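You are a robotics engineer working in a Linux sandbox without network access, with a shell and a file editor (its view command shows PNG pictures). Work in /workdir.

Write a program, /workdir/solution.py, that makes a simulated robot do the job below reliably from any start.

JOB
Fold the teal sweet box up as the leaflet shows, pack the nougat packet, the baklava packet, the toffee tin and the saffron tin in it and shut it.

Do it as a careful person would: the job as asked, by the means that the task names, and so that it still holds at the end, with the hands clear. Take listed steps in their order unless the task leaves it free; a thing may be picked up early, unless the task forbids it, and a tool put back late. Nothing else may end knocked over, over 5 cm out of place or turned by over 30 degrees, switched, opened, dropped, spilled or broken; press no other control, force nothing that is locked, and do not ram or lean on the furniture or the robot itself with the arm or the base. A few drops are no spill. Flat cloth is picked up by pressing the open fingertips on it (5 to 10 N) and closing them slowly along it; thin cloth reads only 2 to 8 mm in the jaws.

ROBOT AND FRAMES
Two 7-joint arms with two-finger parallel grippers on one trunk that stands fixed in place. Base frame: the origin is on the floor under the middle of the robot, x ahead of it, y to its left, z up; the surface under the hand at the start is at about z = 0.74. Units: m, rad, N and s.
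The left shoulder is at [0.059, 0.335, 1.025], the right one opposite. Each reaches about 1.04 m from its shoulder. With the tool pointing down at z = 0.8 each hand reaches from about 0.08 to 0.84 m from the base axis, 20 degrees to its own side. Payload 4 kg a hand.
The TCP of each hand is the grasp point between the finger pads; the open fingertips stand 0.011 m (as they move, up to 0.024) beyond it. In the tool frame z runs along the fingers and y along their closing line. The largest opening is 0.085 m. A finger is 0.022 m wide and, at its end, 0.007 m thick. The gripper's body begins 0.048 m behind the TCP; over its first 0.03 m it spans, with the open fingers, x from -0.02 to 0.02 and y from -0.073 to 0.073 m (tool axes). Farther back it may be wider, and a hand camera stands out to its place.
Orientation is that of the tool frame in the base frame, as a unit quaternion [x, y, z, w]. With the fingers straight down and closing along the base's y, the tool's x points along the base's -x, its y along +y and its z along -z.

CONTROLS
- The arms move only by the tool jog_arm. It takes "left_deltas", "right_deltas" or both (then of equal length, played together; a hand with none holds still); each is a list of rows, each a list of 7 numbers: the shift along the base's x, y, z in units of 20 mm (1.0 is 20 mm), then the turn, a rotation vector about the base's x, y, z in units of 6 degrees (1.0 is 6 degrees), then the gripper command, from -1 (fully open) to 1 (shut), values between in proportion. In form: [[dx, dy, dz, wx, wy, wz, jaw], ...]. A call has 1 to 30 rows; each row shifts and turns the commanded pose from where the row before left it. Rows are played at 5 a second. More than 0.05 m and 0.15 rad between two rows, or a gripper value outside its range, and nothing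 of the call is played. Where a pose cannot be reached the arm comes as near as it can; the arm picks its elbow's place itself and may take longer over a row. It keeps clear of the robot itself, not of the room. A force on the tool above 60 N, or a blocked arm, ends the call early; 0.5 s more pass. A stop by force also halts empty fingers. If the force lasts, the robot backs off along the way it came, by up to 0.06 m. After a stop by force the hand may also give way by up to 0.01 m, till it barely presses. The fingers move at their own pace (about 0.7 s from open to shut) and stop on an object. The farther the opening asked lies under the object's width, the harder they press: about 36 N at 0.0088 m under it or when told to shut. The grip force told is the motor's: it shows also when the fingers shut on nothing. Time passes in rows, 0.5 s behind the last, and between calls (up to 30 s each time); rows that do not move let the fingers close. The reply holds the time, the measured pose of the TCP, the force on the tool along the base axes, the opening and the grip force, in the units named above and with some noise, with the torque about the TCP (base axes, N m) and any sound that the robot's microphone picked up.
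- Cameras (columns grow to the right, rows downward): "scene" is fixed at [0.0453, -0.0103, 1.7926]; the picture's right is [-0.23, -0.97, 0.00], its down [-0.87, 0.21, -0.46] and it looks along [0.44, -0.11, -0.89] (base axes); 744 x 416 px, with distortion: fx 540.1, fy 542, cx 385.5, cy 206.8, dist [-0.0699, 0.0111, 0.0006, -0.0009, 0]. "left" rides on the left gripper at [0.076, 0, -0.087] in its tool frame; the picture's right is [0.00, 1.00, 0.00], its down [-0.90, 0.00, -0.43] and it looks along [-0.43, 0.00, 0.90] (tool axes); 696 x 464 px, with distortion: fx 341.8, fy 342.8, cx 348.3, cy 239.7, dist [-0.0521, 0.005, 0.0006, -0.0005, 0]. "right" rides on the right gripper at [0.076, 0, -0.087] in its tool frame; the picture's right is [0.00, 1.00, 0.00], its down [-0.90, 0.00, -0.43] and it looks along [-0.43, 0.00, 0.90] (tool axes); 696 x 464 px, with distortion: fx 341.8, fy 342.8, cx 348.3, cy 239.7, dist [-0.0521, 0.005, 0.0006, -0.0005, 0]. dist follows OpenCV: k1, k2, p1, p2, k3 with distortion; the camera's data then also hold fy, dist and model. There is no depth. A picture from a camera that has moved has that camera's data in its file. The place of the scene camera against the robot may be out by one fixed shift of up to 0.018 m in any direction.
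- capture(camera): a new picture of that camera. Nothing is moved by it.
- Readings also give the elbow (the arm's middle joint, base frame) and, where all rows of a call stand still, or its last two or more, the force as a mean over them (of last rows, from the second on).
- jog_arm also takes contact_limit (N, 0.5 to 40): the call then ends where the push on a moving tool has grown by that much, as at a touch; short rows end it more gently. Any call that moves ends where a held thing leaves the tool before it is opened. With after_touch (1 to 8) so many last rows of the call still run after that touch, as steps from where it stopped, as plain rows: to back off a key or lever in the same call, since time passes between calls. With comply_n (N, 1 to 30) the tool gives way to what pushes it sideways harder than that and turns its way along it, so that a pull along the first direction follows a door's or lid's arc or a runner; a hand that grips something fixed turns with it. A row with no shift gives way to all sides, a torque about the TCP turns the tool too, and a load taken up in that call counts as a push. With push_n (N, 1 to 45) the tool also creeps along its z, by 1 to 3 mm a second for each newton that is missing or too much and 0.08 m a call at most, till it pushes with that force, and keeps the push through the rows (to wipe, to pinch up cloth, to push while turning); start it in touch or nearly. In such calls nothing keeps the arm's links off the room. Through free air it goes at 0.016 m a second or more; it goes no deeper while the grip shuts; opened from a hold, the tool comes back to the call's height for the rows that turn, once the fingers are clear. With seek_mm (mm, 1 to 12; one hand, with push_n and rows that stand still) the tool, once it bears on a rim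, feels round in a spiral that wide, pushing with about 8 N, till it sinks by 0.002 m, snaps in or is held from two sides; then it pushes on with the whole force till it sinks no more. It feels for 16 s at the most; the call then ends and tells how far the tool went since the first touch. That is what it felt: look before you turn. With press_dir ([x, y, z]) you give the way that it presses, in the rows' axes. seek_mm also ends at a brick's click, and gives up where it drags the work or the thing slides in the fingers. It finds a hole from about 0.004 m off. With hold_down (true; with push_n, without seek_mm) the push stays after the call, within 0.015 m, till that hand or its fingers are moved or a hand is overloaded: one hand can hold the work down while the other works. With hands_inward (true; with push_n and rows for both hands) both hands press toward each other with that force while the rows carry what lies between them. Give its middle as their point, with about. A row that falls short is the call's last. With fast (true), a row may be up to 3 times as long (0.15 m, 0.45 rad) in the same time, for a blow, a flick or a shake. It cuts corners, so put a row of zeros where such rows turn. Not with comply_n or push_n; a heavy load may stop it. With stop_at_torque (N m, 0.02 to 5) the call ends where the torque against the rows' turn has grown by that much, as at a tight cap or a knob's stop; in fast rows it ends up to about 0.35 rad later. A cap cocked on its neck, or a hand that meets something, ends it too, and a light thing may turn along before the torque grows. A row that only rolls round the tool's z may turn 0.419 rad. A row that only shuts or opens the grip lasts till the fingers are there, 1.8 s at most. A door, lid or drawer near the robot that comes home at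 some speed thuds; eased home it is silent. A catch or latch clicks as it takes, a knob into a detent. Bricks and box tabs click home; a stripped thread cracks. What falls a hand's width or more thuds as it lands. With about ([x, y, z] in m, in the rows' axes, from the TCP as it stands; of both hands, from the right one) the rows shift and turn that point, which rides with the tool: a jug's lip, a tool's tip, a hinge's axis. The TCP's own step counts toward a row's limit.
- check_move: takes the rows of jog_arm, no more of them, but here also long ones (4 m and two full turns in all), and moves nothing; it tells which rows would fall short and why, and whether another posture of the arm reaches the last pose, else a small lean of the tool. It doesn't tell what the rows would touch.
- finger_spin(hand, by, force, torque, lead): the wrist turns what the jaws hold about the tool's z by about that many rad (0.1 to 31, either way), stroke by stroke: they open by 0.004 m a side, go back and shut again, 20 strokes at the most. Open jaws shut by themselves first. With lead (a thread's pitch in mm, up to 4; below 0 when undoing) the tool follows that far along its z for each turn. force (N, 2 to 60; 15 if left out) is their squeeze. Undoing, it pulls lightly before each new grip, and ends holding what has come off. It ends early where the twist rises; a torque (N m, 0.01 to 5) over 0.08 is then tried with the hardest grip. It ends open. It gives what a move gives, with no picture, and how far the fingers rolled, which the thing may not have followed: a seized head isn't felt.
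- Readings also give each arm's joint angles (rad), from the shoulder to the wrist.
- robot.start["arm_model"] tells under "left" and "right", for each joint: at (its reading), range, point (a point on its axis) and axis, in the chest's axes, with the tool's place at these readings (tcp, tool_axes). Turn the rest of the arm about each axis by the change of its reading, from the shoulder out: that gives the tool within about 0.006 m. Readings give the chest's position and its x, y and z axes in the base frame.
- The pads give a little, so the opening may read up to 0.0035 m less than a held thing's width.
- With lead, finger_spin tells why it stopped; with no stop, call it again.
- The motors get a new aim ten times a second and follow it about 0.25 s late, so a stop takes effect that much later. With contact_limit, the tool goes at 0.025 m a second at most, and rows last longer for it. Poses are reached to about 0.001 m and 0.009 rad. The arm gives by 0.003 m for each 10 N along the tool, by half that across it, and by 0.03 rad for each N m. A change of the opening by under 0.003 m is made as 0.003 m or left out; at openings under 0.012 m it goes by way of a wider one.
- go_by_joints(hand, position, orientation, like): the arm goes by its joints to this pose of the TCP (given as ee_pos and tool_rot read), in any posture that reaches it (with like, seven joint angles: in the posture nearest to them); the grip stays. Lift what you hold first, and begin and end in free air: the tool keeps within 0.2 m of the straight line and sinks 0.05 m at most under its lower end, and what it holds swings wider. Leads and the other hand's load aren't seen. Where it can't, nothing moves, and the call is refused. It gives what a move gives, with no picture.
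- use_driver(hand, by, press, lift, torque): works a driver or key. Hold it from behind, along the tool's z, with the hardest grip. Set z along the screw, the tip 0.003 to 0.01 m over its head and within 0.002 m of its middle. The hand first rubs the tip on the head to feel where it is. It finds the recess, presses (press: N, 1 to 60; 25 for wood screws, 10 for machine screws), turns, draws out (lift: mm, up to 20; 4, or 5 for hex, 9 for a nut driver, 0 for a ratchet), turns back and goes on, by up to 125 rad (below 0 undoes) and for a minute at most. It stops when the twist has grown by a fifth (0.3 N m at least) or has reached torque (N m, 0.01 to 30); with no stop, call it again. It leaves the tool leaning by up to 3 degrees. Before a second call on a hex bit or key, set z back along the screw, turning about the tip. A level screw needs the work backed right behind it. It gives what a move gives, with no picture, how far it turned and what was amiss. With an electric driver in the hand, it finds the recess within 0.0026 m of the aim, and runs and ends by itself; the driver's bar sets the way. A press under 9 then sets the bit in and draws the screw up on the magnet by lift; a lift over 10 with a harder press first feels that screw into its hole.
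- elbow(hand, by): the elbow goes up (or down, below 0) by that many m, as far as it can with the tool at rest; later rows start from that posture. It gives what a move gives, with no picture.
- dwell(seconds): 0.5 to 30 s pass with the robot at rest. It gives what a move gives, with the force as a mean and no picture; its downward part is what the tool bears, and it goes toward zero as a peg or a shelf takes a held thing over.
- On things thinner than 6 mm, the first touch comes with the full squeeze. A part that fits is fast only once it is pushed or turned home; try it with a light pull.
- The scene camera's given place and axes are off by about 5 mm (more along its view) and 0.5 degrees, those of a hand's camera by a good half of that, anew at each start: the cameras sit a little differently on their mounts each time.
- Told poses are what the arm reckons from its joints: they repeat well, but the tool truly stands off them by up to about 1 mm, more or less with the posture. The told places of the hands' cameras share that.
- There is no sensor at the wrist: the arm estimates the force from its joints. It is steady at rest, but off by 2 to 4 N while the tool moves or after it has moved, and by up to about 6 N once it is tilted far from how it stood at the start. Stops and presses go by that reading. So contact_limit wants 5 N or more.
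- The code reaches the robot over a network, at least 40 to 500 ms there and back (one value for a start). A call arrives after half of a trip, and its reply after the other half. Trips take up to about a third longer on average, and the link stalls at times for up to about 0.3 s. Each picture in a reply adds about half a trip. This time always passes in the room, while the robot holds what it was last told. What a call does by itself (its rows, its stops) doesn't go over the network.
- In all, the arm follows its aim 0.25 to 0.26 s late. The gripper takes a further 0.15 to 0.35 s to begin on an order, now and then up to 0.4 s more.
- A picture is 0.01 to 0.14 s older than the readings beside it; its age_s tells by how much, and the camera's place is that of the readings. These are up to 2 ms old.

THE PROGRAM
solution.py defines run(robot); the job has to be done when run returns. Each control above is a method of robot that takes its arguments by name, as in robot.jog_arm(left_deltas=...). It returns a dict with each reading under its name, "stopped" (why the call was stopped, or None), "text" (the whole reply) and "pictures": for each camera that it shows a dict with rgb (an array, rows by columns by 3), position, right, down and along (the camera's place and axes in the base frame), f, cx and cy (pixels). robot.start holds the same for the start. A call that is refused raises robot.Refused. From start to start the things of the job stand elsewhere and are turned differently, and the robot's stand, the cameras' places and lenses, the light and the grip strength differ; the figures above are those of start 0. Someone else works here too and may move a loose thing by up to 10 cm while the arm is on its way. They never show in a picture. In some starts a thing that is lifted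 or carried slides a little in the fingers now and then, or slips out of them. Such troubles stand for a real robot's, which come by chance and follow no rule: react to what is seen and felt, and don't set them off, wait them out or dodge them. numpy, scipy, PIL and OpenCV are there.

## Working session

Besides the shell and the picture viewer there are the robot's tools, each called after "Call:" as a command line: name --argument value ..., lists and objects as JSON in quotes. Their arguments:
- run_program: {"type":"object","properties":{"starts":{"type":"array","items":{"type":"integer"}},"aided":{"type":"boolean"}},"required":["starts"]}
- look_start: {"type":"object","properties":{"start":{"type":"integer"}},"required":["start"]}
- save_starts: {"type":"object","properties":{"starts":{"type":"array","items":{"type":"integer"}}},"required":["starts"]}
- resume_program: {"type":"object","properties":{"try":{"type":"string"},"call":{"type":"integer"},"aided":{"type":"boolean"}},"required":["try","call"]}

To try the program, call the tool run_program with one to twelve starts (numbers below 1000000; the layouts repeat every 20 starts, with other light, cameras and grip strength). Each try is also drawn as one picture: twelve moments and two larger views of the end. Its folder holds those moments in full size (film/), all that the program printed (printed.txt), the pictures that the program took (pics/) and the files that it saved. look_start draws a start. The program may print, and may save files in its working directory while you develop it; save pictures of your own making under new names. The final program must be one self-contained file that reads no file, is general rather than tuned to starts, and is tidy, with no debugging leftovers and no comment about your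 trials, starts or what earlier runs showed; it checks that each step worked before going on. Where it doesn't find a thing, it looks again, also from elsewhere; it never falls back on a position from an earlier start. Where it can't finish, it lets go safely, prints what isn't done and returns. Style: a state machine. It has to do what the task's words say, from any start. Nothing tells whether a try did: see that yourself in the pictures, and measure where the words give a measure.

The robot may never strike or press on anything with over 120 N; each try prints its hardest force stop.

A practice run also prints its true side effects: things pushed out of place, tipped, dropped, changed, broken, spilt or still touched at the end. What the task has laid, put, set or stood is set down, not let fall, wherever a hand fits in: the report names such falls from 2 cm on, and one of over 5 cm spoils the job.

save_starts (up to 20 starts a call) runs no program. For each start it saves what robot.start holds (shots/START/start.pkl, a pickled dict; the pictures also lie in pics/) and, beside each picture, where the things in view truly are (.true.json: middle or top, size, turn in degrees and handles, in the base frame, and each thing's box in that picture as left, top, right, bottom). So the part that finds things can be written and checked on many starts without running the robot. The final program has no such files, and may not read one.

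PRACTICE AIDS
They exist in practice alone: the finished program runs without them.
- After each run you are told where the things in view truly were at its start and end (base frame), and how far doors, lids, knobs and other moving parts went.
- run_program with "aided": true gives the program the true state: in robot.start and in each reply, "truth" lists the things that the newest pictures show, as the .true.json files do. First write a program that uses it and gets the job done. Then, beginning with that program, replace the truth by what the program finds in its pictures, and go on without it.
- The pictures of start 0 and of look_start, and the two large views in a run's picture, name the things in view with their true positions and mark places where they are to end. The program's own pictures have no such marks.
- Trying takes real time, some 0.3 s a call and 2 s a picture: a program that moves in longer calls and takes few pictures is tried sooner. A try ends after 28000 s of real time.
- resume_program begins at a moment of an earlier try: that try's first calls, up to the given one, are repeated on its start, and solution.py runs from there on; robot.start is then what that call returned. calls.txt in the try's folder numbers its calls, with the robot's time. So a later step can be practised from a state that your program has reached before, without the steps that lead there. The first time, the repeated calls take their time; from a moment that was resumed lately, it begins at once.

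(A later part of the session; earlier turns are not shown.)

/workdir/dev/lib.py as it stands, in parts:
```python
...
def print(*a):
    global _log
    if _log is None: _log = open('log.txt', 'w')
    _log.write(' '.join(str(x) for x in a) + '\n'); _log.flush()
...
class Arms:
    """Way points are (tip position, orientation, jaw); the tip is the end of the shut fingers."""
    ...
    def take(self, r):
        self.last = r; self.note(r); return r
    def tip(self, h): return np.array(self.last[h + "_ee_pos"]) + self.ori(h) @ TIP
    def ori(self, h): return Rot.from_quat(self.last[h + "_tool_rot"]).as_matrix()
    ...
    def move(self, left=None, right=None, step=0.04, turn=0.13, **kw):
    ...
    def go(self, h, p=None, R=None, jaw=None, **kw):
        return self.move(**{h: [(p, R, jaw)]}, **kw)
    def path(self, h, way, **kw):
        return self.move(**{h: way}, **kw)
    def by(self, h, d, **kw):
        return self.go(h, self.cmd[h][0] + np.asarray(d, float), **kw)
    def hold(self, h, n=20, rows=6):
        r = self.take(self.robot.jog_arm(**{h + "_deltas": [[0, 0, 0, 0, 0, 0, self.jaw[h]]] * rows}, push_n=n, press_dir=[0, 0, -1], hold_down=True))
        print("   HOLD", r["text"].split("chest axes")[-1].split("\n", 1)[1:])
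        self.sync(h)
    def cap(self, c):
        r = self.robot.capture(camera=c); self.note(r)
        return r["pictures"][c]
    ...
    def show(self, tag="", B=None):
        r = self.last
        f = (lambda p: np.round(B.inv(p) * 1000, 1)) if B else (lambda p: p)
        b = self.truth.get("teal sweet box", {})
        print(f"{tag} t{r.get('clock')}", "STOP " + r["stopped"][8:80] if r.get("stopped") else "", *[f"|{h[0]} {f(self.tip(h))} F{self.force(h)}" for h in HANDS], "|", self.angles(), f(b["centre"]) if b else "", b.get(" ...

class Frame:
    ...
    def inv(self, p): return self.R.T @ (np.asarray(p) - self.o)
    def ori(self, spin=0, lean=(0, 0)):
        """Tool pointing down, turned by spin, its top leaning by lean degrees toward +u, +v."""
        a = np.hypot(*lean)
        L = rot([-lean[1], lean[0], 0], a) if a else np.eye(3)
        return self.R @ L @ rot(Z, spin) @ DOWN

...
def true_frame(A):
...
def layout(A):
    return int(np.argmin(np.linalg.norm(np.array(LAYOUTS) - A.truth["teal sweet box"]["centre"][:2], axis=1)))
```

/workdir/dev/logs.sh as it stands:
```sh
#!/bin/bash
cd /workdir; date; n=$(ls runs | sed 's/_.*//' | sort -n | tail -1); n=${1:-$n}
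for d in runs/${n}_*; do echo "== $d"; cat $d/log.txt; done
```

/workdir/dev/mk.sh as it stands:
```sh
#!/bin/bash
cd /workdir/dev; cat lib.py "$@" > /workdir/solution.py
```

Call:
run_program --starts '[0,2,15,17]' --aided true

```text
start 0: the program ran to its end; ended at 22 s after 15 calls; force stops 0; side effects: sweet box is still touched; picture: runs/004_start0/film.png
truly, at the start (base frame, m): teal sweet box middle [0.493, -0.027, 0.745], turned 178.0 degrees; nougat packet middle [0.588, 0.276, 0.754], turned -2.0 degrees; teal sweet box inside top [0.493, -0.029, 0.747], turned 178.0 degrees; baklava packet middle [0.361, -0.489, 0.753], turned -121.0 degrees; toffee tin middle [0.412, 0.365, 0.749], turned 15.0 degrees; saffron tin middle [0.612, -0.437, 0.753], turned -107.0 degrees; teal sweet box inner wall middle [0.498, 0.143, 0.745], turned to 0.0 degrees (shut 90.0, open 0.0); teal sweet box wall top middle [0.497, 0.116, 0.745], turned to -0.0 degrees (shut 90.0, open 0.0); teal sweet box front wall middle [0.496, 0.089, 0.745], turned to -0.0 degrees (shut 90.0, open 0.0); teal sweet box left front ear middle [0.617, 0.086, 0.745], turned to -0.0 degrees (shut 90.0, open 0.0); teal sweet box right front ear middle [0.376, 0.094, 0.745], turned to -0.0 degrees (shut 90.0, open 0.0); teal sweet box lid middle [0.486, -0.253, 0.745], turned to 0.0 degrees (shut 90.0, open 0.0); teal sweet box back wall middle [0.489, -0.143, 0.745], turned to -0.0 degrees (shut 90.0, open 0.0); teal sweet box left lid wing middle [0.596, -0.26, 0.745], turned to 0.0 degrees (shut 90.0, open 0.0); teal sweet box right lid wing middle [0.375, -0.253, 0.745], turned to 0.0 degrees (shut 90.0, open 0.0); teal sweet box lid flap middle [0.482, -0.359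, 0.745], turned to 0.0 degrees (shut 90.0, open 0.0)
truly, at the end (base frame, m): teal sweet box middle [0.493, -0.027, 0.745], turned 178.0 degrees; nougat packet middle [0.588, 0.276, 0.754], turned -2.0 degrees; teal sweet box inside top [0.493, -0.029, 0.747], turned 178.0 degrees; toffee tin middle [0.412, 0.365, 0.749], turned 15.0 degrees; saffron tin middle [0.612, -0.437, 0.753], turned -107.0 degrees; teal sweet box right side middle [0.372, -0.024, 0.746], turned to 1.2 degrees (shut 90.0, open 0.0); teal sweet box front wall middle [0.497, 0.088, 0.745], turned to 0.0 degrees (shut 90.0, open 0.0); teal sweet box wall top middle [0.497, 0.116, 0.745], turned to -0.0 degrees (shut 90.0, open 0.0); grey work mat middle [0.491, -0.087, 0.742], turned -92.0 degrees; teal sweet box right back ear middle [0.369, -0.139, 0.746], turned to 0.0 degrees (shut 90.0, open 0.0); teal sweet box left side middle [0.614, -0.031, 0.745], turned to 0.0 degrees (shut 90.0, open 0.0); teal sweet box inner wall middle [0.498, 0.143, 0.746], turned to -0.0 degrees (shut 90.0, open 0.0); teal sweet box right front ear middle [0.376, 0.094, 0.746], turned to 0.0 degrees (shut 90.0, open 0.0); teal sweet box back wall middle [0.489, -0.143, 0.745], turned to 0.0 degrees (shut 90.0, open 0.0); teal sweet box left back ear middle [0.61, -0.146, 0.745], turned to 0.0 degrees (shut 90.0, open 0.0); teal sweet box right lid wing middle [0.375, -0.253, 0.745], turned to -0.0 degrees (shut 90.0, open 0.0)
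truly, parts that move: teal sweet box inner wall turns from 90 (shut) to 0 (open) degrees: 0 at the start, 0 to 0 on the way, -0 at the end; teal sweet box wall top turns from 90 (shut) to 0 (open) degrees: -0 at the start, -0 to -0 on the way, -0 at the end; teal sweet box front wall turns from 90 (shut) to 0 (open) degrees: -0 at the start, -0 to -0 on the way, 0 at the end; teal sweet box left front ear turns from 90 (shut) to 0 (open) degrees: -0 at the start, -0 to -0 on the way, 0 at the end; teal sweet box right front ear turns from 90 (shut) to 0 (open) degrees: -0 at the start, -0 to -0 on the way, 0 at the end; teal sweet box lid turns from 90 (shut) to 0 (open) degrees: 0 at the start, 0 to 0 on the way, 0 at the end; teal sweet box back wall turns from 90 (shut) to 0 (open) degrees: -0 at the start, -0 to -0 on the way, 0 at the end; teal sweet box left lid wing turns from 90 (shut) to 0 (open) degrees: 0 at the start, 0 to 0 on the way, 0 at the end

start 2: the program ran to its end; ended at 24 s after 15 calls; force stops 0; side effects: sweet box is still touched; picture: runs/004_start2/film.png
truly, at the start (base frame, m): teal sweet box middle [0.506, 0.046, 0.745], turned -179.0 degrees; nougat packet middle [0.618, 0.392, 0.752], turned 2.0 degrees; teal sweet box inside top [0.506, 0.045, 0.747], turned -179.0 degrees; baklava packet middle [0.38, -0.351, 0.754], turned 83.0 degrees; toffee tin middle [0.375, 0.328, 0.753], turned -130.0 degrees; saffron tin middle [0.642, -0.374, 0.753], turned 72.0 degrees; teal sweet box wall top middle [0.503, 0.19, 0.745], turned to -0.0 degrees (shut 90.0, open 0.0); teal sweet box inner wall middle [0.503, 0.217, 0.745], turned to 0.0 degrees (shut 90.0, open 0.0); teal sweet box front wall middle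 [0.504, 0.162, 0.745], turned to -0.0 degrees (shut 90.0, open 0.0); teal sweet box lid middle [0.511, -0.18, 0.745], turned to 0.0 degrees (shut 90.0, open 0.0); teal sweet box left front ear middle [0.624, 0.166, 0.745], turned to -0.0 degrees (shut 90.0, open 0.0); teal sweet box right front ear middle [0.383, 0.161, 0.745], turned to -0.0 degrees (shut 90.0, open 0.0); teal sweet box lid flap middle [0.513, -0.286, 0.745], turned to 0.0 degrees (shut 90.0, open 0.0); teal sweet box right lid wing middle [0.4, -0.185, 0.745], turned to 0.0 degrees (shut 90.0, open 0.0); teal sweet box left lid wing middle [0.621, -0.181, 0.745], turned to 0.0 degrees (shut 90.0, open 0.0); teal sweet box back wall middle [0.508, -0.069, 0.745], turned to -0.0 degrees (shut 90.0, open 0.0)
truly, at the end (base frame, m): teal sweet box middle [0.509, 0.046, 0.745], turned -178.0 degrees; nougat packet middle [0.618, 0.392, 0.752], turned 2.0 degrees; teal sweet box inside top [0.509, 0.044, 0.747], turned -178.0 degrees; baklava packet middle [0.38, -0.351, 0.754], turned 83.0 degrees; toffee tin middle [0.375, 0.328, 0.753], turned -130.0 degrees; saffron tin middle [0.642, -0.374, 0.753], turned 72.0 degrees; teal sweet box right side middle [0.388, 0.043, 0.745], turned to 0.0 degrees (shut 90.0, open 0.0); teal sweet box front wall middle [0.505, 0.162, 0.746], turned to 0.0 degrees (shut 90.0, open 0.0); teal sweet box wall top middle [0.505, 0.189, 0.746], turned to -0.0 degrees (shut 90.0, open 0.0); grey work mat middle [0.507, -0.013, 0.742], turned -89.0 degrees; teal sweet box right back ear middle [0.392, -0.073, 0.745], turned to 0.0 degrees (shut 90.0, open 0.0); teal sweet box left side middle [0.629, 0.049, 0.745], turned to 0.0 degrees (shut 90.0, open 0.0); teal sweet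 box inner wall middle [0.504, 0.216, 0.746], turned to -0.0 degrees (shut 90.0, open 0.0); teal sweet box right front ear middle [0.385, 0.16, 0.745], turned to 0.0 degrees (shut 90.0, open 0.0); teal sweet box back wall middle [0.512, -0.07, 0.745], turned to 0.0 degrees (shut 90.0, open 0.0); teal sweet box left back ear middle [0.633, -0.066, 0.745], turned to 0.0 degrees (shut 90.0, open 0.0)
truly, parts that move: teal sweet box wall top turns from 90 (shut) to 0 (open) degrees: -0 at the start, -0 to -0 on the way, -0 at the end; teal sweet box inner wall turns from 90 (shut) to 0 (open) degrees: 0 at the start, 0 to 0 on the way, -0 at the end; teal sweet box front wall turns from 90 (shut) to 0 (open) degrees: -0 at the start, -0 to -0 on the way, 0 at the end; teal sweet box lid turns from 90 (shut) to 0 (open) degrees: 0 at the start, 0 to 0 on the way, 0 at the end; teal sweet box left front ear turns from 90 (shut) to 0 (open) degrees: -0 at the start, -0 to -0 on the way, 0 at the end; teal sweet box right front ear turns from 90 (shut) to 0 (open) degrees: -0 at the start, -0 to -0 on the way, 0 at the end; teal sweet box lid flap turns from 90 (shut) to 0 (open) degrees: 0 at the start, 0 to 0 on the way, 0 at the end; teal sweet box right lid wing turns from 90 (shut) to 0 (open) degrees: 0 at the start, 0 to 0 on the way, 0 at the end

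start 15: the program ran to its end; ended at 26 s after 15 calls; force stops 0; side effects: sweet box is still touched; picture: runs/004_start15/film.png
truly, at the start (base frame, m): teal sweet box middle [0.534, 0.099, 0.745], turned 179.0 degrees; nougat packet middle [0.413, 0.364, 0.754], turned 73.0 degrees; teal sweet box inside top [0.534, 0.097, 0.747], turned 179.0 degrees; baklava packet middle [0.492, -0.365, 0.753], turned -175.0 degrees; toffee tin middle [0.563, 0.536, 0.749], turned -66.0 degrees; saffron tin middle [0.659, -0.321, 0.753], turned 0.0 degrees; teal sweet box lid middle [0.532, -0.127, 0.745], turned to 0.0 degrees (shut 90.0, open 0.0); teal sweet box lid flap middle [0.531, -0.233, 0.745], turned to 0.0 degrees (shut 90.0, open 0.0); teal sweet box right lid wing middle [0.421, -0.129, 0.745], turned to 0.0 degrees (shut 90.0, open 0.0); teal sweet box left lid wing middle [0.643, -0.132, 0.745], turned to 0.0 degrees (shut 90.0, open 0.0); teal sweet box back wall middle [0.533, -0.017, 0.745], turned to -0.0 degrees (shut 90.0, open 0.0); teal sweet box right front ear middle [0.415, 0.218, 0.745], turned to -0.0 degrees (shut 90.0, open 0.0); teal sweet box inner wall middle [0.536, 0.269, 0.745], turned to 0.0 degrees (shut 90.0, open 0.0); teal sweet box right back ear middle [0.413, -0.015, 0.745], turned to 0.0 degrees (shut 90.0, open 0.0); teal sweet box wall top middle [0.536, 0.242, 0.745], turned to -0.0 degrees (shut 90.0, open 0.0); teal sweet box left back ear middle [0.654, -0.017, 0.745], turned to 0.0 degrees (shut 90.0, open 0.0)
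truly, at the end (base frame, m): teal sweet box middle [0.535, 0.099, 0.745], turned 179.0 degrees; nougat packet middle [0.413, 0.364, 0.754], turned 73.0 degrees; teal sweet box inside top [0.535, 0.097, 0.747], turned 179.0 degrees; baklava packet middle [0.492, -0.365, 0.753], turned -175.0 degrees; toffee tin middle [0.563, 0.536, 0.749], turned -66.0 degrees; saffron tin middle [0.659, -0.321, 0.753], turned 0.0 degrees; teal sweet box right side middle [0.414, 0.1, 0.745], turned to 0.0 degrees (shut 90.0, open 0.0); teal sweet box front wall middle [0.536, 0.214, 0.745], turned to 0.0 degrees (shut 90.0, open 0.0); teal sweet box wall top middle [0.536, 0.242, 0.745], turned to -0.0 degrees (shut 90.0, open 0.0); grey work mat middle [0.534, 0.039, 0.742], turned -91.0 degrees; teal sweet box right back ear middle [0.413, -0.015, 0.745], turned to 0.0 degrees (shut 90.0, open 0.0); teal sweet box left side middle [0.656, 0.097, 0.745], turned to 0.0 degrees (shut 90.0, open 0.0); teal sweet box inner wall middle [0.536, 0.269, 0.746], turned to -0.0 degrees (shut 90.0, open 0.0); teal sweet box left front ear middle [0.656, 0.215, 0.745], turned to 0.0 degrees (shut 90.0, open 0.0); teal sweet box right front ear middle [0.415, 0.217, 0.745], turned to 0.0 degrees (shut 90.0, open 0.0); teal sweet box back wall middle [0.534, -0.017, 0.745], turned to 0.0 degrees (shut 90.0, open 0.0)
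truly, parts that move: teal sweet box lid turns from 90 (shut) to 0 (open) degrees: 0 at the start, 0 to 0 on the way, 0 at the end; teal sweet box lid flap turns from 90 (shut) to 0 (open) degrees: 0 at the start, 0 to 0 on the way, 0 at the end; teal sweet box right lid wing turns from 90 (shut) to 0 (open) degrees: 0 at the start, 0 to 0 on the way, 0 at the end; teal sweet box left lid wing turns from 90 (shut) to 0 (open) degrees: 0 at the start, 0 to 0 on the way, 0 at the end; teal sweet box back wall turns from 90 (shut) to 0 (open) degrees: -0 at the start, -0 to -0 on the way, 0 at the end; teal sweet box right front ear turns from 90 (shut) to 0 (open) degrees: -0 at the start, -0 to -0 on the way, 0 at the end; teal sweet box inner wall turns from 90 (shut) to 0 (open) degrees: 0 at the start, 0 to 0 on the way, -0 at the end; teal sweet box right back ear turns from 90 (shut) to 0 (open) degrees: 0 at the start, 0 to 0 on the way, 0 at the end

start 17: the program ran to its end; ended at 20 s after 15 calls; force stops 0; side effects: sweet box is still touched; picture: runs/004_start17/film.png
truly, at the start (base frame, m): teal sweet box middle [0.498, -0.003, 0.745], turned 177.0 degrees; nougat packet middle [0.568, 0.36, 0.752], turned -80.0 degrees; teal sweet box inside top [0.498, -0.004, 0.747], turned 177.0 degrees; baklava packet middle [0.602, -0.432, 0.754], turned -140.0 degrees; toffee tin middle [0.436, 0.307, 0.753], turned 52.0 degrees; saffron tin middle [0.394, -0.463, 0.752], turned 168.0 degrees; teal sweet box wall top middle [0.505, 0.14, 0.745], turned to -0.0 degrees (shut 90.0, open 0.0); teal sweet box front wall middle [0.503, 0.113, 0.745], turned to -0.0 degrees (shut 90.0, open 0.0); teal sweet box inner wall middle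 [0.506, 0.167, 0.745], turned to 0.0 degrees (shut 90.0, open 0.0); teal sweet box left front ear middle [0.624, 0.109, 0.745], turned to -0.0 degrees (shut 90.0, open 0.0); teal sweet box lid middle [0.488, -0.229, 0.745], turned to 0.0 degrees (shut 90.0, open 0.0); teal sweet box right front ear middle [0.383, 0.12, 0.745], turned to -0.0 degrees (shut 90.0, open 0.0); teal sweet box lid flap middle [0.483, -0.335, 0.745], turned to 0.0 degrees (shut 90.0, open 0.0); teal sweet box right lid wing middle [0.377, -0.227, 0.745], turned to 0.0 degrees (shut 90.0, open 0.0); teal sweet box left side middle [0.619, -0.008, 0.745], turned to 0.0 degrees (shut 90.0, open 0.0); teal sweet box left lid wing middle [0.598, -0.237, 0.745], turned to 0.0 degrees (shut 90.0, open 0.0)
truly, at the end (base frame, m): teal sweet box middle [0.499, -0.003, 0.745], turned 178.0 degrees; nougat packet middle [0.568, 0.36, 0.752], turned -80.0 degrees; teal sweet box inside top [0.499, -0.005, 0.747], turned 178.0 degrees; baklava packet middle [0.602, -0.432, 0.754], turned -140.0 degrees; toffee tin middle [0.436, 0.307, 0.753], turned 52.0 degrees; saffron tin middle [0.394, -0.463, 0.752], turned 168.0 degrees; teal sweet box right side middle [0.379, 0.002, 0.745], turned to 0.0 degrees (shut 90.0, open 0.0); teal sweet box front wall middle [0.504, 0.113, 0.745], turned to 0.0 degrees (shut 90.0, open 0.0); grey work mat middle [0.496, -0.062, 0.742], turned -93.0 degrees; teal sweet box wall top middle [0.505, 0.14, 0.746], turned to -0.0 degrees (shut 90.0, open 0.0); teal sweet box right back ear middle [0.374, -0.113, 0.745], turned to 0.0 degrees (shut 90.0, open 0.0); teal sweet box left side middle [0.62, -0.008, 0.745], turned to 0.0 degrees (shut 90.0, open 0.0); teal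 sweet box inner wall middle [0.506, 0.167, 0.746], turned to -0.0 degrees (shut 90.0, open 0.0); teal sweet box left front ear middle [0.624, 0.109, 0.745], turned to 0.0 degrees (shut 90.0, open 0.0); teal sweet box right front ear middle [0.384, 0.119, 0.745], turned to 0.0 degrees (shut 90.0, open 0.0); teal sweet box back wall middle [0.495, -0.119, 0.745], turned to 0.0 degrees (shut 90.0, open 0.0)
truly, parts that move: teal sweet box wall top turns from 90 (shut) to 0 (open) degrees: -0 at the start, -0 to -0 on the way, -0 at the end; teal sweet box front wall turns from 90 (shut) to 0 (open) degrees: -0 at the start, -0 to -0 on the way, 0 at the end; teal sweet box inner wall turns from 90 (shut) to 0 (open) degrees: 0 at the start, 0 to 0 on the way, -0 at the end; teal sweet box left front ear turns from 90 (shut) to 0 (open) degrees: -0 at the start, -0 to -0 on the way, 0 at the end; teal sweet box lid turns from 90 (shut) to 0 (open) degrees: 0 at the start, 0 to 0 on the way, 0 at the end; teal sweet box right front ear turns from 90 (shut) to 0 (open) degrees: -0 at the start, -0 to -0 on the way, 0 at the end; teal sweet box lid flap turns from 90 (shut) to 0 (open) degrees: 0 at the start, 0 to 0 on the way, 0 at the end; teal sweet box right lid wing turns from 90 (shut) to 0 (open) degrees: 0 at the start, 0 to 0 on the way, 0 at the end
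```

```bash
/workdir/dev/logs.sh
```

```text
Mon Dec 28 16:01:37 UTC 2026
== runs/004_start0
0 [0.4927 -0.02704 0.744] -1.8017707893933839 16
above t6.1  |l [0.3 29.7 8.9] F[0.3 -1.2 0.1] |r [-164.4 -25.2 8.2] F[0.5 -1.1 -2.4] |  [0.3 0 1] 178.0 0
   HOLD []
lpress t8.0  |l [0.5 29.7 4.8] F[-3.8 2.4 20.3] |r [-164.9 -25.5 8.5] F[0.5 -1.2 -2.9] |  [0.3 0 1] 178.0 0
rtouch t10.0 STOP in row 7 (right hand): the force on the tool changed by as much as was a |l [0.6 29.6 4.8] F[-3.7 2.3 20.2] |r [-164.7 -24.9 0.1] F[0.3 -2 -2.8] |  [0.3 0 1] 178.0 0
edge t11.6  |l [0.6 29.6 4.8] F[-3.4 2.1 20] |r [-154 -25.9 0] F[-7.2 -1.8 0.4] |  [0.3 0 1] 178.0 0
arc6 t12.8  |l [0.7 29.6 4.8] F[-3.4 2.1 20] |r [-154 -25.6 2.6] F[-5.9 -1.5 -2.7] | rs=2 [0.3 0 1] 178.0 0
arc15 t14.8  |l [0.7 29.5 4.8] F[-3.4 2 20] |r [-150.8 -25.4 10.2] F[-0.1 0.3 -2.6] | rs=1 [0.3 0 1] 178.0 0
arc30 t16.1  |l [0.7 29.5 4.8] F[-3.4 2 20.1] |r [-146 -25.6 20.7] F[-0.6 0.5 -3.2] | rs=1 [0.3 0 1] 178.0 0
arc45 t17.7  |l [0.8 29.4 4.8] F[-3.3 1.8 19.9] |r [-138.9 -25.5 30.3] F[-2 -1 -2.5] | rs=1 [0.3 0 1] 178.0 0
arc60 t18.9  |l [0.8 29.4 4.8] F[-3.3 1.9 20] |r [-130 -26.2 36.5] F[-0.8 -0.9 -2] | rs=1 [0.3 0 1] 178.0 0
released t20.1  |l [0.8 29.4 4.8] F[-3.1 1.8 20] |r [-176.4 -26.1 39.2] F[1.5 0.2 -0.9] | rs=1 [0.3 0 1] 178.0 0
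later t21.7  |l [0.9 29.3 4.8] F[-3.1 1.7 19.8] |r [-171.1 -25.9 2.1] F[0.5 -1.2 -0.9] | rs=1 [0.3 0 1] 178.0 0
== runs/004_start15
15 [0.5343 0.09915 0.744] -0.5743597930405054 17
above t6.8  |l [-0.8 29.4 9.1] F[-0.5 1.6 -0.2] |r [-166 -24.3 7.5] F[0.8 0 0.2] |  [-0.3 -0.2 1] 179.0 0
   HOLD []
lpress t9.0  |l [-0.7 29.6 4.1] F[-4.9 5.7 21.1] |r [-166 -24.4 8.2] F[1 -0.1 0] |  [-0.3 -0.2 1] 179.0 0
rtouch t11.3 STOP in row 7 (right hand): the force on the tool changed by as much as was a |l [-0.6 29.6 4.1] F[-4.7 5.3 21] |r [-166 -24.2 -0.7] F[0.9 0.9 0.2] |  [-0.3 -0.2 1] 179.0 0
edge t13.7  |l [-0.5 29.5 4.1] F[-4.4 5.3 21] |r [-149.9 -25.3 -0.8] F[-4.3 -0.9 1.1] |  [-0.3 -0.2 1] 179.0 0
arc6 t15.2  |l [-0.4 29.5 4.1] F[-4.3 5.3 20.9] |r [-149.7 -25.3 1.6] F[-5 -1.3 -0.3] | rs=3 [-0.3 -0.2 1] 179.0 0
arc15 t16.8  |l [-0.3 29.5 4.1] F[-4.2 5.3 21] |r [-144.7 -25.7 9.7] F[0.8 0.5 -0.7] |  [0.7 -0.1 1] 179.0 0
arc30 t18.3  |l [-0.2 29.4 4.1] F[-4.2 5.3 21] |r [-140.7 -25.6 21.2] F[0 -1.2 -0.2] |  [0.7 -0.1 1] 179.0 0
arc45 t21.2  |l [-0.1 29.4 4.1] F[-4 5.2 21] |r [-134.6 -25.5 30.2] F[1.3 -0.8 -0.1] |  [0.7 -0.1 1] 179.0 0
arc60 t22.8  |l [-0.1 29.4 4.1] F[-3.9 5.2 20.9] |r [-125.1 -24.8 36.7] F[0.1 -0.3 0.5] |  [0.7 -0.1 1] 179.0 0
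released t24.3  |l [0.2 29.4 4.3] F[-3.8 5 20.9] |r [-174.6 -25.2 39.7] F[-0.6 -0.8 0.6] |  [0.7 -0.1 1] 179.0 0
later t25.6  |l [0.1 29.5 4.4] F[-4.2 5.1 19.4] |r [-170.2 -24.8 2.4] F[1.5 0.3 0.1] |  [0.7 -0.1 1] 179.0 0
== runs/004_start17
17 [0.4981 -0.002823 0.744] -2.612821772451482 16
above t6.1  |l [0 29.1 9.2] F[0.4 1.8 -0.8] |r [-165.8 -25 7.6] F[-1.1 -2.6 0.9] |  [-0.1 -0.2 1] 177.0 0
   HOLD []
lpress t7.9  |l [0.3 29.5 4.4] F[-4.4 6.5 20.3] |r [-165.7 -25.2 8.1] F[-1 -2.5 0.9] |  [-0.1 -0.2 1] 177.0 0
rtouch t9.8 STOP in row 7 (right hand): the force on the tool changed by as much as was a |l [0.4 29.4 4.4] F[-4.2 6.4 20.3] |r [-165.7 -25 -0.3] F[-1.1 -0.3 2.3] |  [-0.1 -0.2 1] 177.0 0
edge t11.8  |l [0.4 29.4 4.4] F[-3.9 6.2 20] |r [-148.7 -24.5 -0.1] F[-8.6 0.2 3.6] |  [-0.1 -0.2 1] 177.0 0
arc6 t13.0  |l [0.6 29.3 4.4] F[-3.9 6.3 20.1] |r [-148.6 -24.6 2.5] F[-7.4 1.2 0.8] | rs=4 [-0.1 -0.2 1] 177.0 0
arc15 t14.2  |l [0.8 29.2 4.4] F[-3.7 5.9 19.9] |r [-147.7 -25 7.4] F[-5.9 0.1 -0.5] | rs=10 [0.9 -0.1 1] 178.0 0
arc30 t15.4  |l [1.3 28.9 4.5] F[-3.2 6.1 19.8] |r [-139.3 -24.7 19.9] F[-1.1 -0.9 1.1] |  [0.9 -0.1 1] 178.0 0
arc45 t16.9  |l [1.3 28.9 4.5] F[-3.2 6.1 20] |r [-132.7 -24.7 28.3] F[-0.5 -1 2.5] |  [0.9 -0.1 1] 178.0 0
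arc60 t18.0  |l [1.3 28.8 4.5] F[-3.1 5.9 19.8] |r [-124.4 -24.6 35.2] F[-1.5 -1 1.5] |  [0.9 -0.1 1] 178.0 0
released t19.2  |l [1.4 28.8 4.5] F[-3 6 19.8] |r [-174.7 -24.7 39.7] F[-1 -0.5 2.9] |  [0.9 -0.1 1] 178.0 0
later t20.1  |l [1.4 28.8 4.5] F[-3 6 19.8] |r [-170 -24.7 2.5] F[-2.6 -1.4 2.2] |  [0.9 -0.1 1] 178.0 0
== runs/004_start2
2 [0.5061 0.04643 0.744] 1.152268350512315 16
above t6.2  |l [-0.1 30 9] F[-0.3 0 0.1] |r [-163.3 -24.9 7.8] F[-1 -0.1 -1.4] |  [-0.1 -0.4 1] -179.0 0
   HOLD []
lpress t8.2  |l [-0.2 30.4 4.9] F[-5.3 3.5 18.7] |r [-163.6 -25 7.7] F[-1.2 -0.1 -1.3] |  [-0.1 -0.4 1] -179.0 0
rtouch t10.4 STOP in row 7 (right hand): the force on the tool changed by as much as was a |l [-0.2 30.3 4.9] F[-5.1 3.3 18.6] |r [-164.5 -24.9 -0.6] F[-1.7 -1.3 -1.2] |  [-0.1 -0.4 1] -179.0 0
edge t12.5  |l [-0.1 30.3 4.8] F[-5.7 4 20.6] |r [-154.6 -25.6 -0.4] F[-10.7 -2.2 -0.5] |  [-0.1 -0.4 1] -179.0 0
arc6 t13.9  |l [0.6 30.3 4.7] F[-4 3.9 20.1] |r [-153.6 -25.9 1.7] F[-8.3 -2.3 -5.1] | rs=2 [0.9 -0.4 1] -179.0 0
arc15 t15.5  |l [1.8 29.9 4.7] F[-3.3 3.3 19.5] |r [-152.1 -26.5 6.9] F[-7.5 -1.8 -5.1] | rs=8 [1.9 -0.5 1] -178.0 0
arc30 t16.9  |l [2.1 29.9 4.7] F[-3 3 19.4] |r [-141.6 -25.7 20.1] F[-1.2 -0.4 -2.1] |  [2.9 -0.5 1] -178.0 0
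arc45 t20.0  |l [2.1 29.8 4.7] F[-2.9 2.9 19.2] |r [-135.7 -26 27.8] F[-1.2 -0.4 -3.2] |  [2.9 -0.5 1] -178.0 0
arc60 t21.5  |l [2.1 29.8 4.7] F[-2.8 3 19.1] |r [-127.9 -25.5 34] F[-0.5 -0.1 -2.9] |  [2.9 -0.5 1] -178.0 0
released t22.7  |l [2.1 29.8 4.7] F[-2.5 2.8 19] |r [-175.4 -26.2 38.5] F[-0.1 -1.7 -2] |  [2.9 -0.5 1] -178.0 0
later t23.7  |l [2.1 29.7 4.7] F[-2.7 3 19] |r [-170.1 -25.8 1.3] F[-1.1 -1.9 0.9] |  [2.9 -0.5 1] -178.0 0
```

```bash
cd /workdir/dev; cat > e4.py <<'EOF'

def run(robot):
    A = Arms(robot)
    k = layout(A)
    spin, tilt, jaw = {0: (0, 0, 1), 17: (90, 0, 1), 15: (90, 0, 0.4)}[k]
    A.move(left=[(A.tip("left") + [0, 0.1, 0], None, 1)], right=[(A.tip("right") + [0, -0.1, 0], None, jaw)])
    A.cap("scene")
    B = true_frame(A); print(k, B.o, B.yaw, len(A.truth))
    half = 11 if spin == 0 else 7.0
    RL = B.ori(0, (15, 25)); RR = B.ori(spin)
    if k == 15:
        RR = B.ori(spin, (-12, 0)); half = -13
    V = -10
    A.move(left=[(B(10, 20, 80), RL), (B(10, 20, 9), RL)], right=[(B(-185, -60, 200), RR), (B(-185 + (0 if k != 15 else 30), V, 12), RR)]); A.show("above", B)
    A.hold("left", 40, 8); A.show("lpress", B)
    A.by("right", [0, 0, -0.02], step=0.002, contact_limit=6); A.show("rtouch", B)
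    z0 = B.inv(A.tip("right"))[2] * 1000
    L, H = 47.0, 96.5
    now = lambda: A.truth["teal sweet box right side"]["now"]
    def arc(a, r, pre): return B(-H - r * np.cos(np.radians(a)) - half + pre, V, z0 + r * np.sin(np.radians(a)))
    for pre in (6, 10, 14, 18, 22):
        B = true_frame(A)
        A.path("right", [(arc(0, L, -6),)]); A.take(robot.dwell(seconds=0.5)); A.show(f"free pre {pre}", B)
        A.go("right", arc(0, L, pre), step=0.004); A.show("edge", B)
        best = 0
        for a in (4, 8, 12, 16, 21, 27, 35, 45):
            A.path("right", [(arc(a, L, pre),)], step=0.003); A.show(f"arc{a}", B)
            if a == 8 and pre == 6: A.cap("right"); A.cap("scene")
            best = max(best, now())
            if a > 8 and now() < best - 3 or a > 8 and best < 1: break
        A.path("right", [(B(-185, V, z0 + 35),), (B(-185, V, z0 + 3),)]); A.show("released", B)
        if now() > 12: break
    else: return
    h = 28 + z0
    for tgt in (60, 90, 110, 130, 145):
        x = -H + (28 - 1.5) * np.tan(np.radians(tgt - 90)) - half - 1.5 if tgt > 60 else -H - 24 - half
        A.path("right", [(B(-155, V, z0 + 3),), (B(-143, V, z0 + 16),), (B(min(x, -110), V, h),), (B(x, V, h),)], step=0.015); A.show(f"push{tgt}", B)
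        A.path("right", [(B(-165, V, h),), (B(-170, V, z0 + 3),)], step=0.02); A.show("  back", B)
    A.take(robot.dwell(seconds=5)); A.show("  later", B)
EOF
./mk.sh e4.py
```

```text
(no output)
```

Call:
run_program --starts '[0,15,17]' --aided true

```text
start 0: the program ran to its end; ended at 83 s after 62 calls; force stops 1, the hardest at 60 N; side effects: sweet box is still touched; picture: runs/005_start0/film.png
truly, at the start (base frame, m): teal sweet box middle [0.493, -0.027, 0.745], turned 178.0 degrees; nougat packet middle [0.588, 0.276, 0.754], turned -2.0 degrees; teal sweet box inside top [0.493, -0.029, 0.747], turned 178.0 degrees; baklava packet middle [0.361, -0.489, 0.753], turned -121.0 degrees; toffee tin middle [0.412, 0.365, 0.749], turned 15.0 degrees; saffron tin middle [0.612, -0.437, 0.753], turned -107.0 degrees; teal sweet box inner wall middle [0.498, 0.143, 0.745], turned to 0.0 degrees (shut 90.0, open 0.0); teal sweet box wall top middle [0.497, 0.116, 0.745], turned to -0.0 degrees (shut 90.0, open 0.0); teal sweet box front wall middle [0.496, 0.089, 0.745], turned to -0.0 degrees (shut 90.0, open 0.0); teal sweet box left front ear middle [0.617, 0.086, 0.745], turned to -0.0 degrees (shut 90.0, open 0.0); teal sweet box right front ear middle [0.376, 0.094, 0.745], turned to -0.0 degrees (shut 90.0, open 0.0); teal sweet box lid middle [0.486, -0.253, 0.745], turned to 0.0 degrees (shut 90.0, open 0.0); teal sweet box back wall middle [0.489, -0.143, 0.745], turned to -0.0 degrees (shut 90.0, open 0.0); teal sweet box left lid wing middle [0.596, -0.26, 0.745], turned to 0.0 degrees (shut 90.0, open 0.0); teal sweet box right lid wing middle [0.375, -0.253, 0.745], turned to 0.0 degrees (shut 90.0, open 0.0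); teal sweet box lid flap middle [0.482, -0.359, 0.745], turned to 0.0 degrees (shut 90.0, open 0.0)
truly, at the end (base frame, m): teal sweet box middle [0.572, -0.041, 0.745], turned 178.0 degrees; nougat packet middle [0.658, 0.264, 0.754], turned -2.0 degrees; teal sweet box inside top [0.572, -0.043, 0.747], turned 178.0 degrees; toffee tin middle [0.412, 0.365, 0.749], turned 15.0 degrees; teal sweet box right side middle [0.451, -0.037, 0.746], turned to 1.2 degrees (shut 90.0, open 0.0); teal sweet box front wall middle [0.577, 0.074, 0.745], turned to 0.0 degrees (shut 90.0, open 0.0); teal sweet box right front ear middle [0.456, 0.081, 0.746], turned to 0.0 degrees (shut 90.0, open 0.0); grey work mat middle [0.566, -0.099, 0.742], turned -93.0 degrees; teal sweet box wall top middle [0.578, 0.102, 0.745], turned to -0.0 degrees (shut 90.0, open 0.0); teal sweet box inner wall middle [0.579, 0.129, 0.745], turned to -0.0 degrees (shut 90.0, open 0.0); teal sweet box right back ear middle [0.447, -0.152, 0.746], turned to 0.0 degrees (shut 90.0, open 0.0); teal sweet box back wall middle [0.568, -0.157, 0.745], turned to 0.0 degrees (shut 90.0, open 0.0); teal sweet box left side middle [0.693, -0.046, 0.746], turned to 0.0 degrees (shut 90.0, open 0.0); teal sweet box left front ear middle [0.697, 0.071, 0.746], turned to 0.0 degrees (shut 90.0, open 0.0); teal sweet box left back ear middle [0.688, -0.161, 0.746], turned to 0.0 degrees (shut 90.0, open 0.0); teal sweet box right lid wing middle [0.453, -0.266, 0.746], turned to 0.0 degrees (shut 90.0, open 0.0)
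truly, parts that move: teal sweet box inner wall turns from 90 (shut) to 0 (open) degrees: 0 at the start, 0 to 0 on the way, -0 at the end; teal sweet box wall top turns from 90 (shut) to 0 (open) degrees: -0 at the start, -0 to -0 on the way, -0 at the end; teal sweet box front wall turns from 90 (shut) to 0 (open) degrees: -0 at the start, -0 to -0 on the way, 0 at the end; teal sweet box left front ear turns from 90 (shut) to 0 (open) degrees: -0 at the start, -0 to -0 on the way, 0 at the end; teal sweet box right front ear turns from 90 (shut) to 0 (open) degrees: -0 at the start, -0 to -0 on the way, 0 at the end; teal sweet box lid turns from 90 (shut) to 0 (open) degrees: 0 at the start, 0 to 0 on the way, 0 at the end; teal sweet box back wall turns from 90 (shut) to 0 (open) degrees: -0 at the start, -0 to -0 on the way, 0 at the end; teal sweet box left lid wing turns from 90 (shut) to 0 (open) degrees: 0 at the start, 0 to 0 on the way, 0 at the end

start 15: the program ran to its end; ended at 78 s after 40 calls; force stops 0; side effects: sweet box is still touched; picture: runs/005_start15/film.png
truly, at the start (base frame, m): teal sweet box middle [0.534, 0.099, 0.745], turned 179.0 degrees; nougat packet middle [0.413, 0.364, 0.754], turned 73.0 degrees; teal sweet box inside top [0.534, 0.097, 0.747], turned 179.0 degrees; baklava packet middle [0.492, -0.365, 0.753], turned -175.0 degrees; toffee tin middle [0.563, 0.536, 0.749], turned -66.0 degrees; saffron tin middle [0.659, -0.321, 0.753], turned 0.0 degrees; teal sweet box lid middle [0.532, -0.127, 0.745], turned to 0.0 degrees (shut 90.0, open 0.0); teal sweet box lid flap middle [0.531, -0.233, 0.745], turned to 0.0 degrees (shut 90.0, open 0.0); teal sweet box right lid wing middle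 [0.421, -0.129, 0.745], turned to 0.0 degrees (shut 90.0, open 0.0); teal sweet box left lid wing middle [0.643, -0.132, 0.745], turned to 0.0 degrees (shut 90.0, open 0.0); teal sweet box back wall middle [0.533, -0.017, 0.745], turned to -0.0 degrees (shut 90.0, open 0.0); teal sweet box right front ear middle [0.415, 0.218, 0.745], turned to -0.0 degrees (shut 90.0, open 0.0); teal sweet box inner wall middle [0.536, 0.269, 0.745], turned to 0.0 degrees (shut 90.0, open 0.0); teal sweet box right back ear middle [0.413, -0.015, 0.745], turned to 0.0 degrees (shut 90.0, open 0.0); teal sweet box wall top middle [0.536, 0.242, 0.745], turned to -0.0 degrees (shut 90.0, open 0.0); teal sweet box left back ear middle [0.654, -0.017, 0.745], turned to 0.0 degrees (shut 90.0, open 0.0)
truly, at the end (base frame, m): teal sweet box middle [0.538, 0.097, 0.745], turned 180.0 degrees; nougat packet middle [0.415, 0.364, 0.754], turned 72.0 degrees; teal sweet box inside top [0.538, 0.095, 0.747], turned 180.0 degrees; baklava packet middle [0.493, -0.365, 0.753], turned -176.0 degrees; toffee tin middle [0.563, 0.536, 0.749], turned -66.0 degrees; saffron tin middle [0.66, -0.322, 0.753], turned 0.0 degrees; teal sweet box right side middle [0.429, 0.098, 0.766], turned to 57.2 degrees (shut 90.0, open 0.0); teal sweet box front wall middle [0.539, 0.213, 0.745], turned to 0.0 degrees (shut 90.0, open 0.0); grey work mat middle [0.535, 0.039, 0.742], turned -91.0 degrees; teal sweet box left side middle [0.659, 0.097, 0.745], turned to 0.0 degrees (shut 90.0, open 0.0); teal sweet box wall top middle [0.539, 0.24, 0.745], turned to -0.0 degrees (shut 90.0, open 0.0); teal sweet box right back ear middle [0.428, -0.018, 0.765], turned to -0.8 degrees (shut 90.0, open 0.0);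 teal sweet box left front ear middle [0.659, 0.214, 0.746], turned to 0.0 degrees (shut 90.0, open 0.0); teal sweet box right front ear middle [0.429, 0.215, 0.765], turned to -0.8 degrees (shut 90.0, open 0.0); teal sweet box inner wall middle [0.539, 0.267, 0.745], turned to -0.0 degrees (shut 90.0, open 0.0); teal sweet box back wall middle [0.538, -0.019, 0.745], turned to 0.0 degrees (shut 90.0, open 0.0)
truly, parts that move: teal sweet box lid turns from 90 (shut) to 0 (open) degrees: 0 at the start, 0 to 0 on the way, 0 at the end; teal sweet box lid flap turns from 90 (shut) to 0 (open) degrees: 0 at the start, 0 to 0 on the way, 0 at the end; teal sweet box right lid wing turns from 90 (shut) to 0 (open) degrees: 0 at the start, 0 to 0 on the way, 0 at the end; teal sweet box left lid wing turns from 90 (shut) to 0 (open) degrees: 0 at the start, 0 to 0 on the way, 0 at the end; teal sweet box back wall turns from 90 (shut) to 0 (open) degrees: -0 at the start, -0 to -0 on the way, 0 at the end; teal sweet box right front ear turns from 90 (shut) to 0 (open) degrees: -0 at the start, -3.8 to -0 on the way, -0.8 at the end; teal sweet box inner wall turns from 90 (shut) to 0 (open) degrees: 0 at the start, 0 to 0 on the way, -0 at the end; teal sweet box right back ear turns from 90 (shut) to 0 (open) degrees: 0 at the start, -3.8 to 0 on the way, -0.8 at the end

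start 17: the program ran to its end; ended at 57 s after 37 calls; force stops 0; side effects: sweet box is still touched; picture: runs/005_start17/film.png
truly, at the start (base frame, m): teal sweet box middle [0.498, -0.003, 0.745], turned 177.0 degrees; nougat packet middle [0.568, 0.36, 0.752], turned -80.0 degrees; teal sweet box inside top [0.498, -0.004, 0.747], turned 177.0 degrees; baklava packet middle [0.602, -0.432, 0.754], turned -140.0 degrees; toffee tin middle [0.436, 0.307, 0.753], turned 52.0 degrees; saffron tin middle [0.394, -0.463, 0.752], turned 168.0 degrees; teal sweet box wall top middle [0.505, 0.14, 0.745], turned to -0.0 degrees (shut 90.0, open 0.0); teal sweet box front wall middle [0.503, 0.113, 0.745], turned to -0.0 degrees (shut 90.0, open 0.0); teal sweet box inner wall middle [0.506, 0.167, 0.745], turned to 0.0 degrees (shut 90.0, open 0.0); teal sweet box left front ear middle [0.624, 0.109, 0.745], turned to -0.0 degrees (shut 90.0, open 0.0); teal sweet box lid middle [0.488, -0.229, 0.745], turned to 0.0 degrees (shut 90.0, open 0.0); teal sweet box right front ear middle [0.383, 0.12, 0.745], turned to -0.0 degrees (shut 90.0, open 0.0); teal sweet box lid flap middle [0.483, -0.335, 0.745], turned to 0.0 degrees (shut 90.0, open 0.0); teal sweet box right lid wing middle [0.377, -0.227, 0.745], turned to 0.0 degrees (shut 90.0, open 0.0); teal sweet box left side middle [0.619, -0.008, 0.745], turned to 0.0 degrees (shut 90.0, open 0.0); teal sweet box left lid wing middle [0.598, -0.237, 0.745], turned to 0.0 degrees (shut 90.0, open 0.0)
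truly, at the end (base frame, m): teal sweet box middle [0.506, -0.005, 0.745], turned 178.0 degrees; nougat packet middle [0.572, 0.36, 0.752], turned -77.0 degrees; teal sweet box inside top [0.506, -0.007, 0.747], turned 178.0 degrees; baklava packet middle [0.609, -0.434, 0.754], turned -140.0 degrees; toffee tin middle [0.441, 0.304, 0.753], turned 52.0 degrees; saffron tin middle [0.399, -0.465, 0.752], turned 163.0 degrees; teal sweet box right side middle [0.401, -0.001, 0.768], turned to 69.0 degrees (shut 90.0, open 0.0); teal sweet box front wall middle [0.511, 0.11, 0.746], turned to 0.0 degrees (shut 90.0, open 0.0); grey work mat middle [0.503, -0.064, 0.742], turned -92.0 degrees; teal sweet box left side middle [0.627, -0.01, 0.746], turned to 0.0 degrees (shut 90.0, open 0.0); teal sweet box wall top middle [0.512, 0.138, 0.746], turned to -0.0 degrees (shut 90.0, open 0.0); teal sweet box right back ear middle [0.397, -0.117, 0.768], turned to -0.5 degrees (shut 90.0, open 0.0); teal sweet box left front ear middle [0.631, 0.107, 0.746], turned to 0.0 degrees (shut 90.0, open 0.0); teal sweet box right front ear middle [0.405, 0.116, 0.768], turned to -0.5 degrees (shut 90.0, open 0.0); teal sweet box inner wall middle [0.513, 0.165, 0.746], turned to -0.0 degrees (shut 90.0, open 0.0); teal sweet box back wall middle [0.502, -0.121, 0.745], turned to 0.0 degrees (shut 90.0, open 0.0)
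truly, parts that move: teal sweet box wall top turns from 90 (shut) to 0 (open) degrees: -0 at the start, -0 to -0 on the way, -0 at the end; teal sweet box front wall turns from 90 (shut) to 0 (open) degrees: -0 at the start, -0 to -0 on the way, 0 at the end; teal sweet box inner wall turns from 90 (shut) to 0 (open) degrees: 0 at the start, 0 to 0 on the way, -0 at the end; teal sweet box left front ear turns from 90 (shut) to 0 (open) degrees: -0 at the start, -0 to -0 on the way, 0 at the end; teal sweet box lid turns from 90 (shut) to 0 (open) degrees: 0 at the start, 0 to 0 on the way, 0 at the end; teal sweet box right front ear turns from 90 (shut) to 0 (open) degrees: -0 at the start, -5.1 to -0 on the way, -0.5 at the end; teal sweet box lid flap turns from 90 (shut) to 0 (open) degrees: 0 at the start, 0 to 0 on the way, 0 at the end; teal sweet box right lid wing turns from 90 (shut) to 0 (open) degrees: 0 at the start, 0 to 0 on the way, 0 at the end
```

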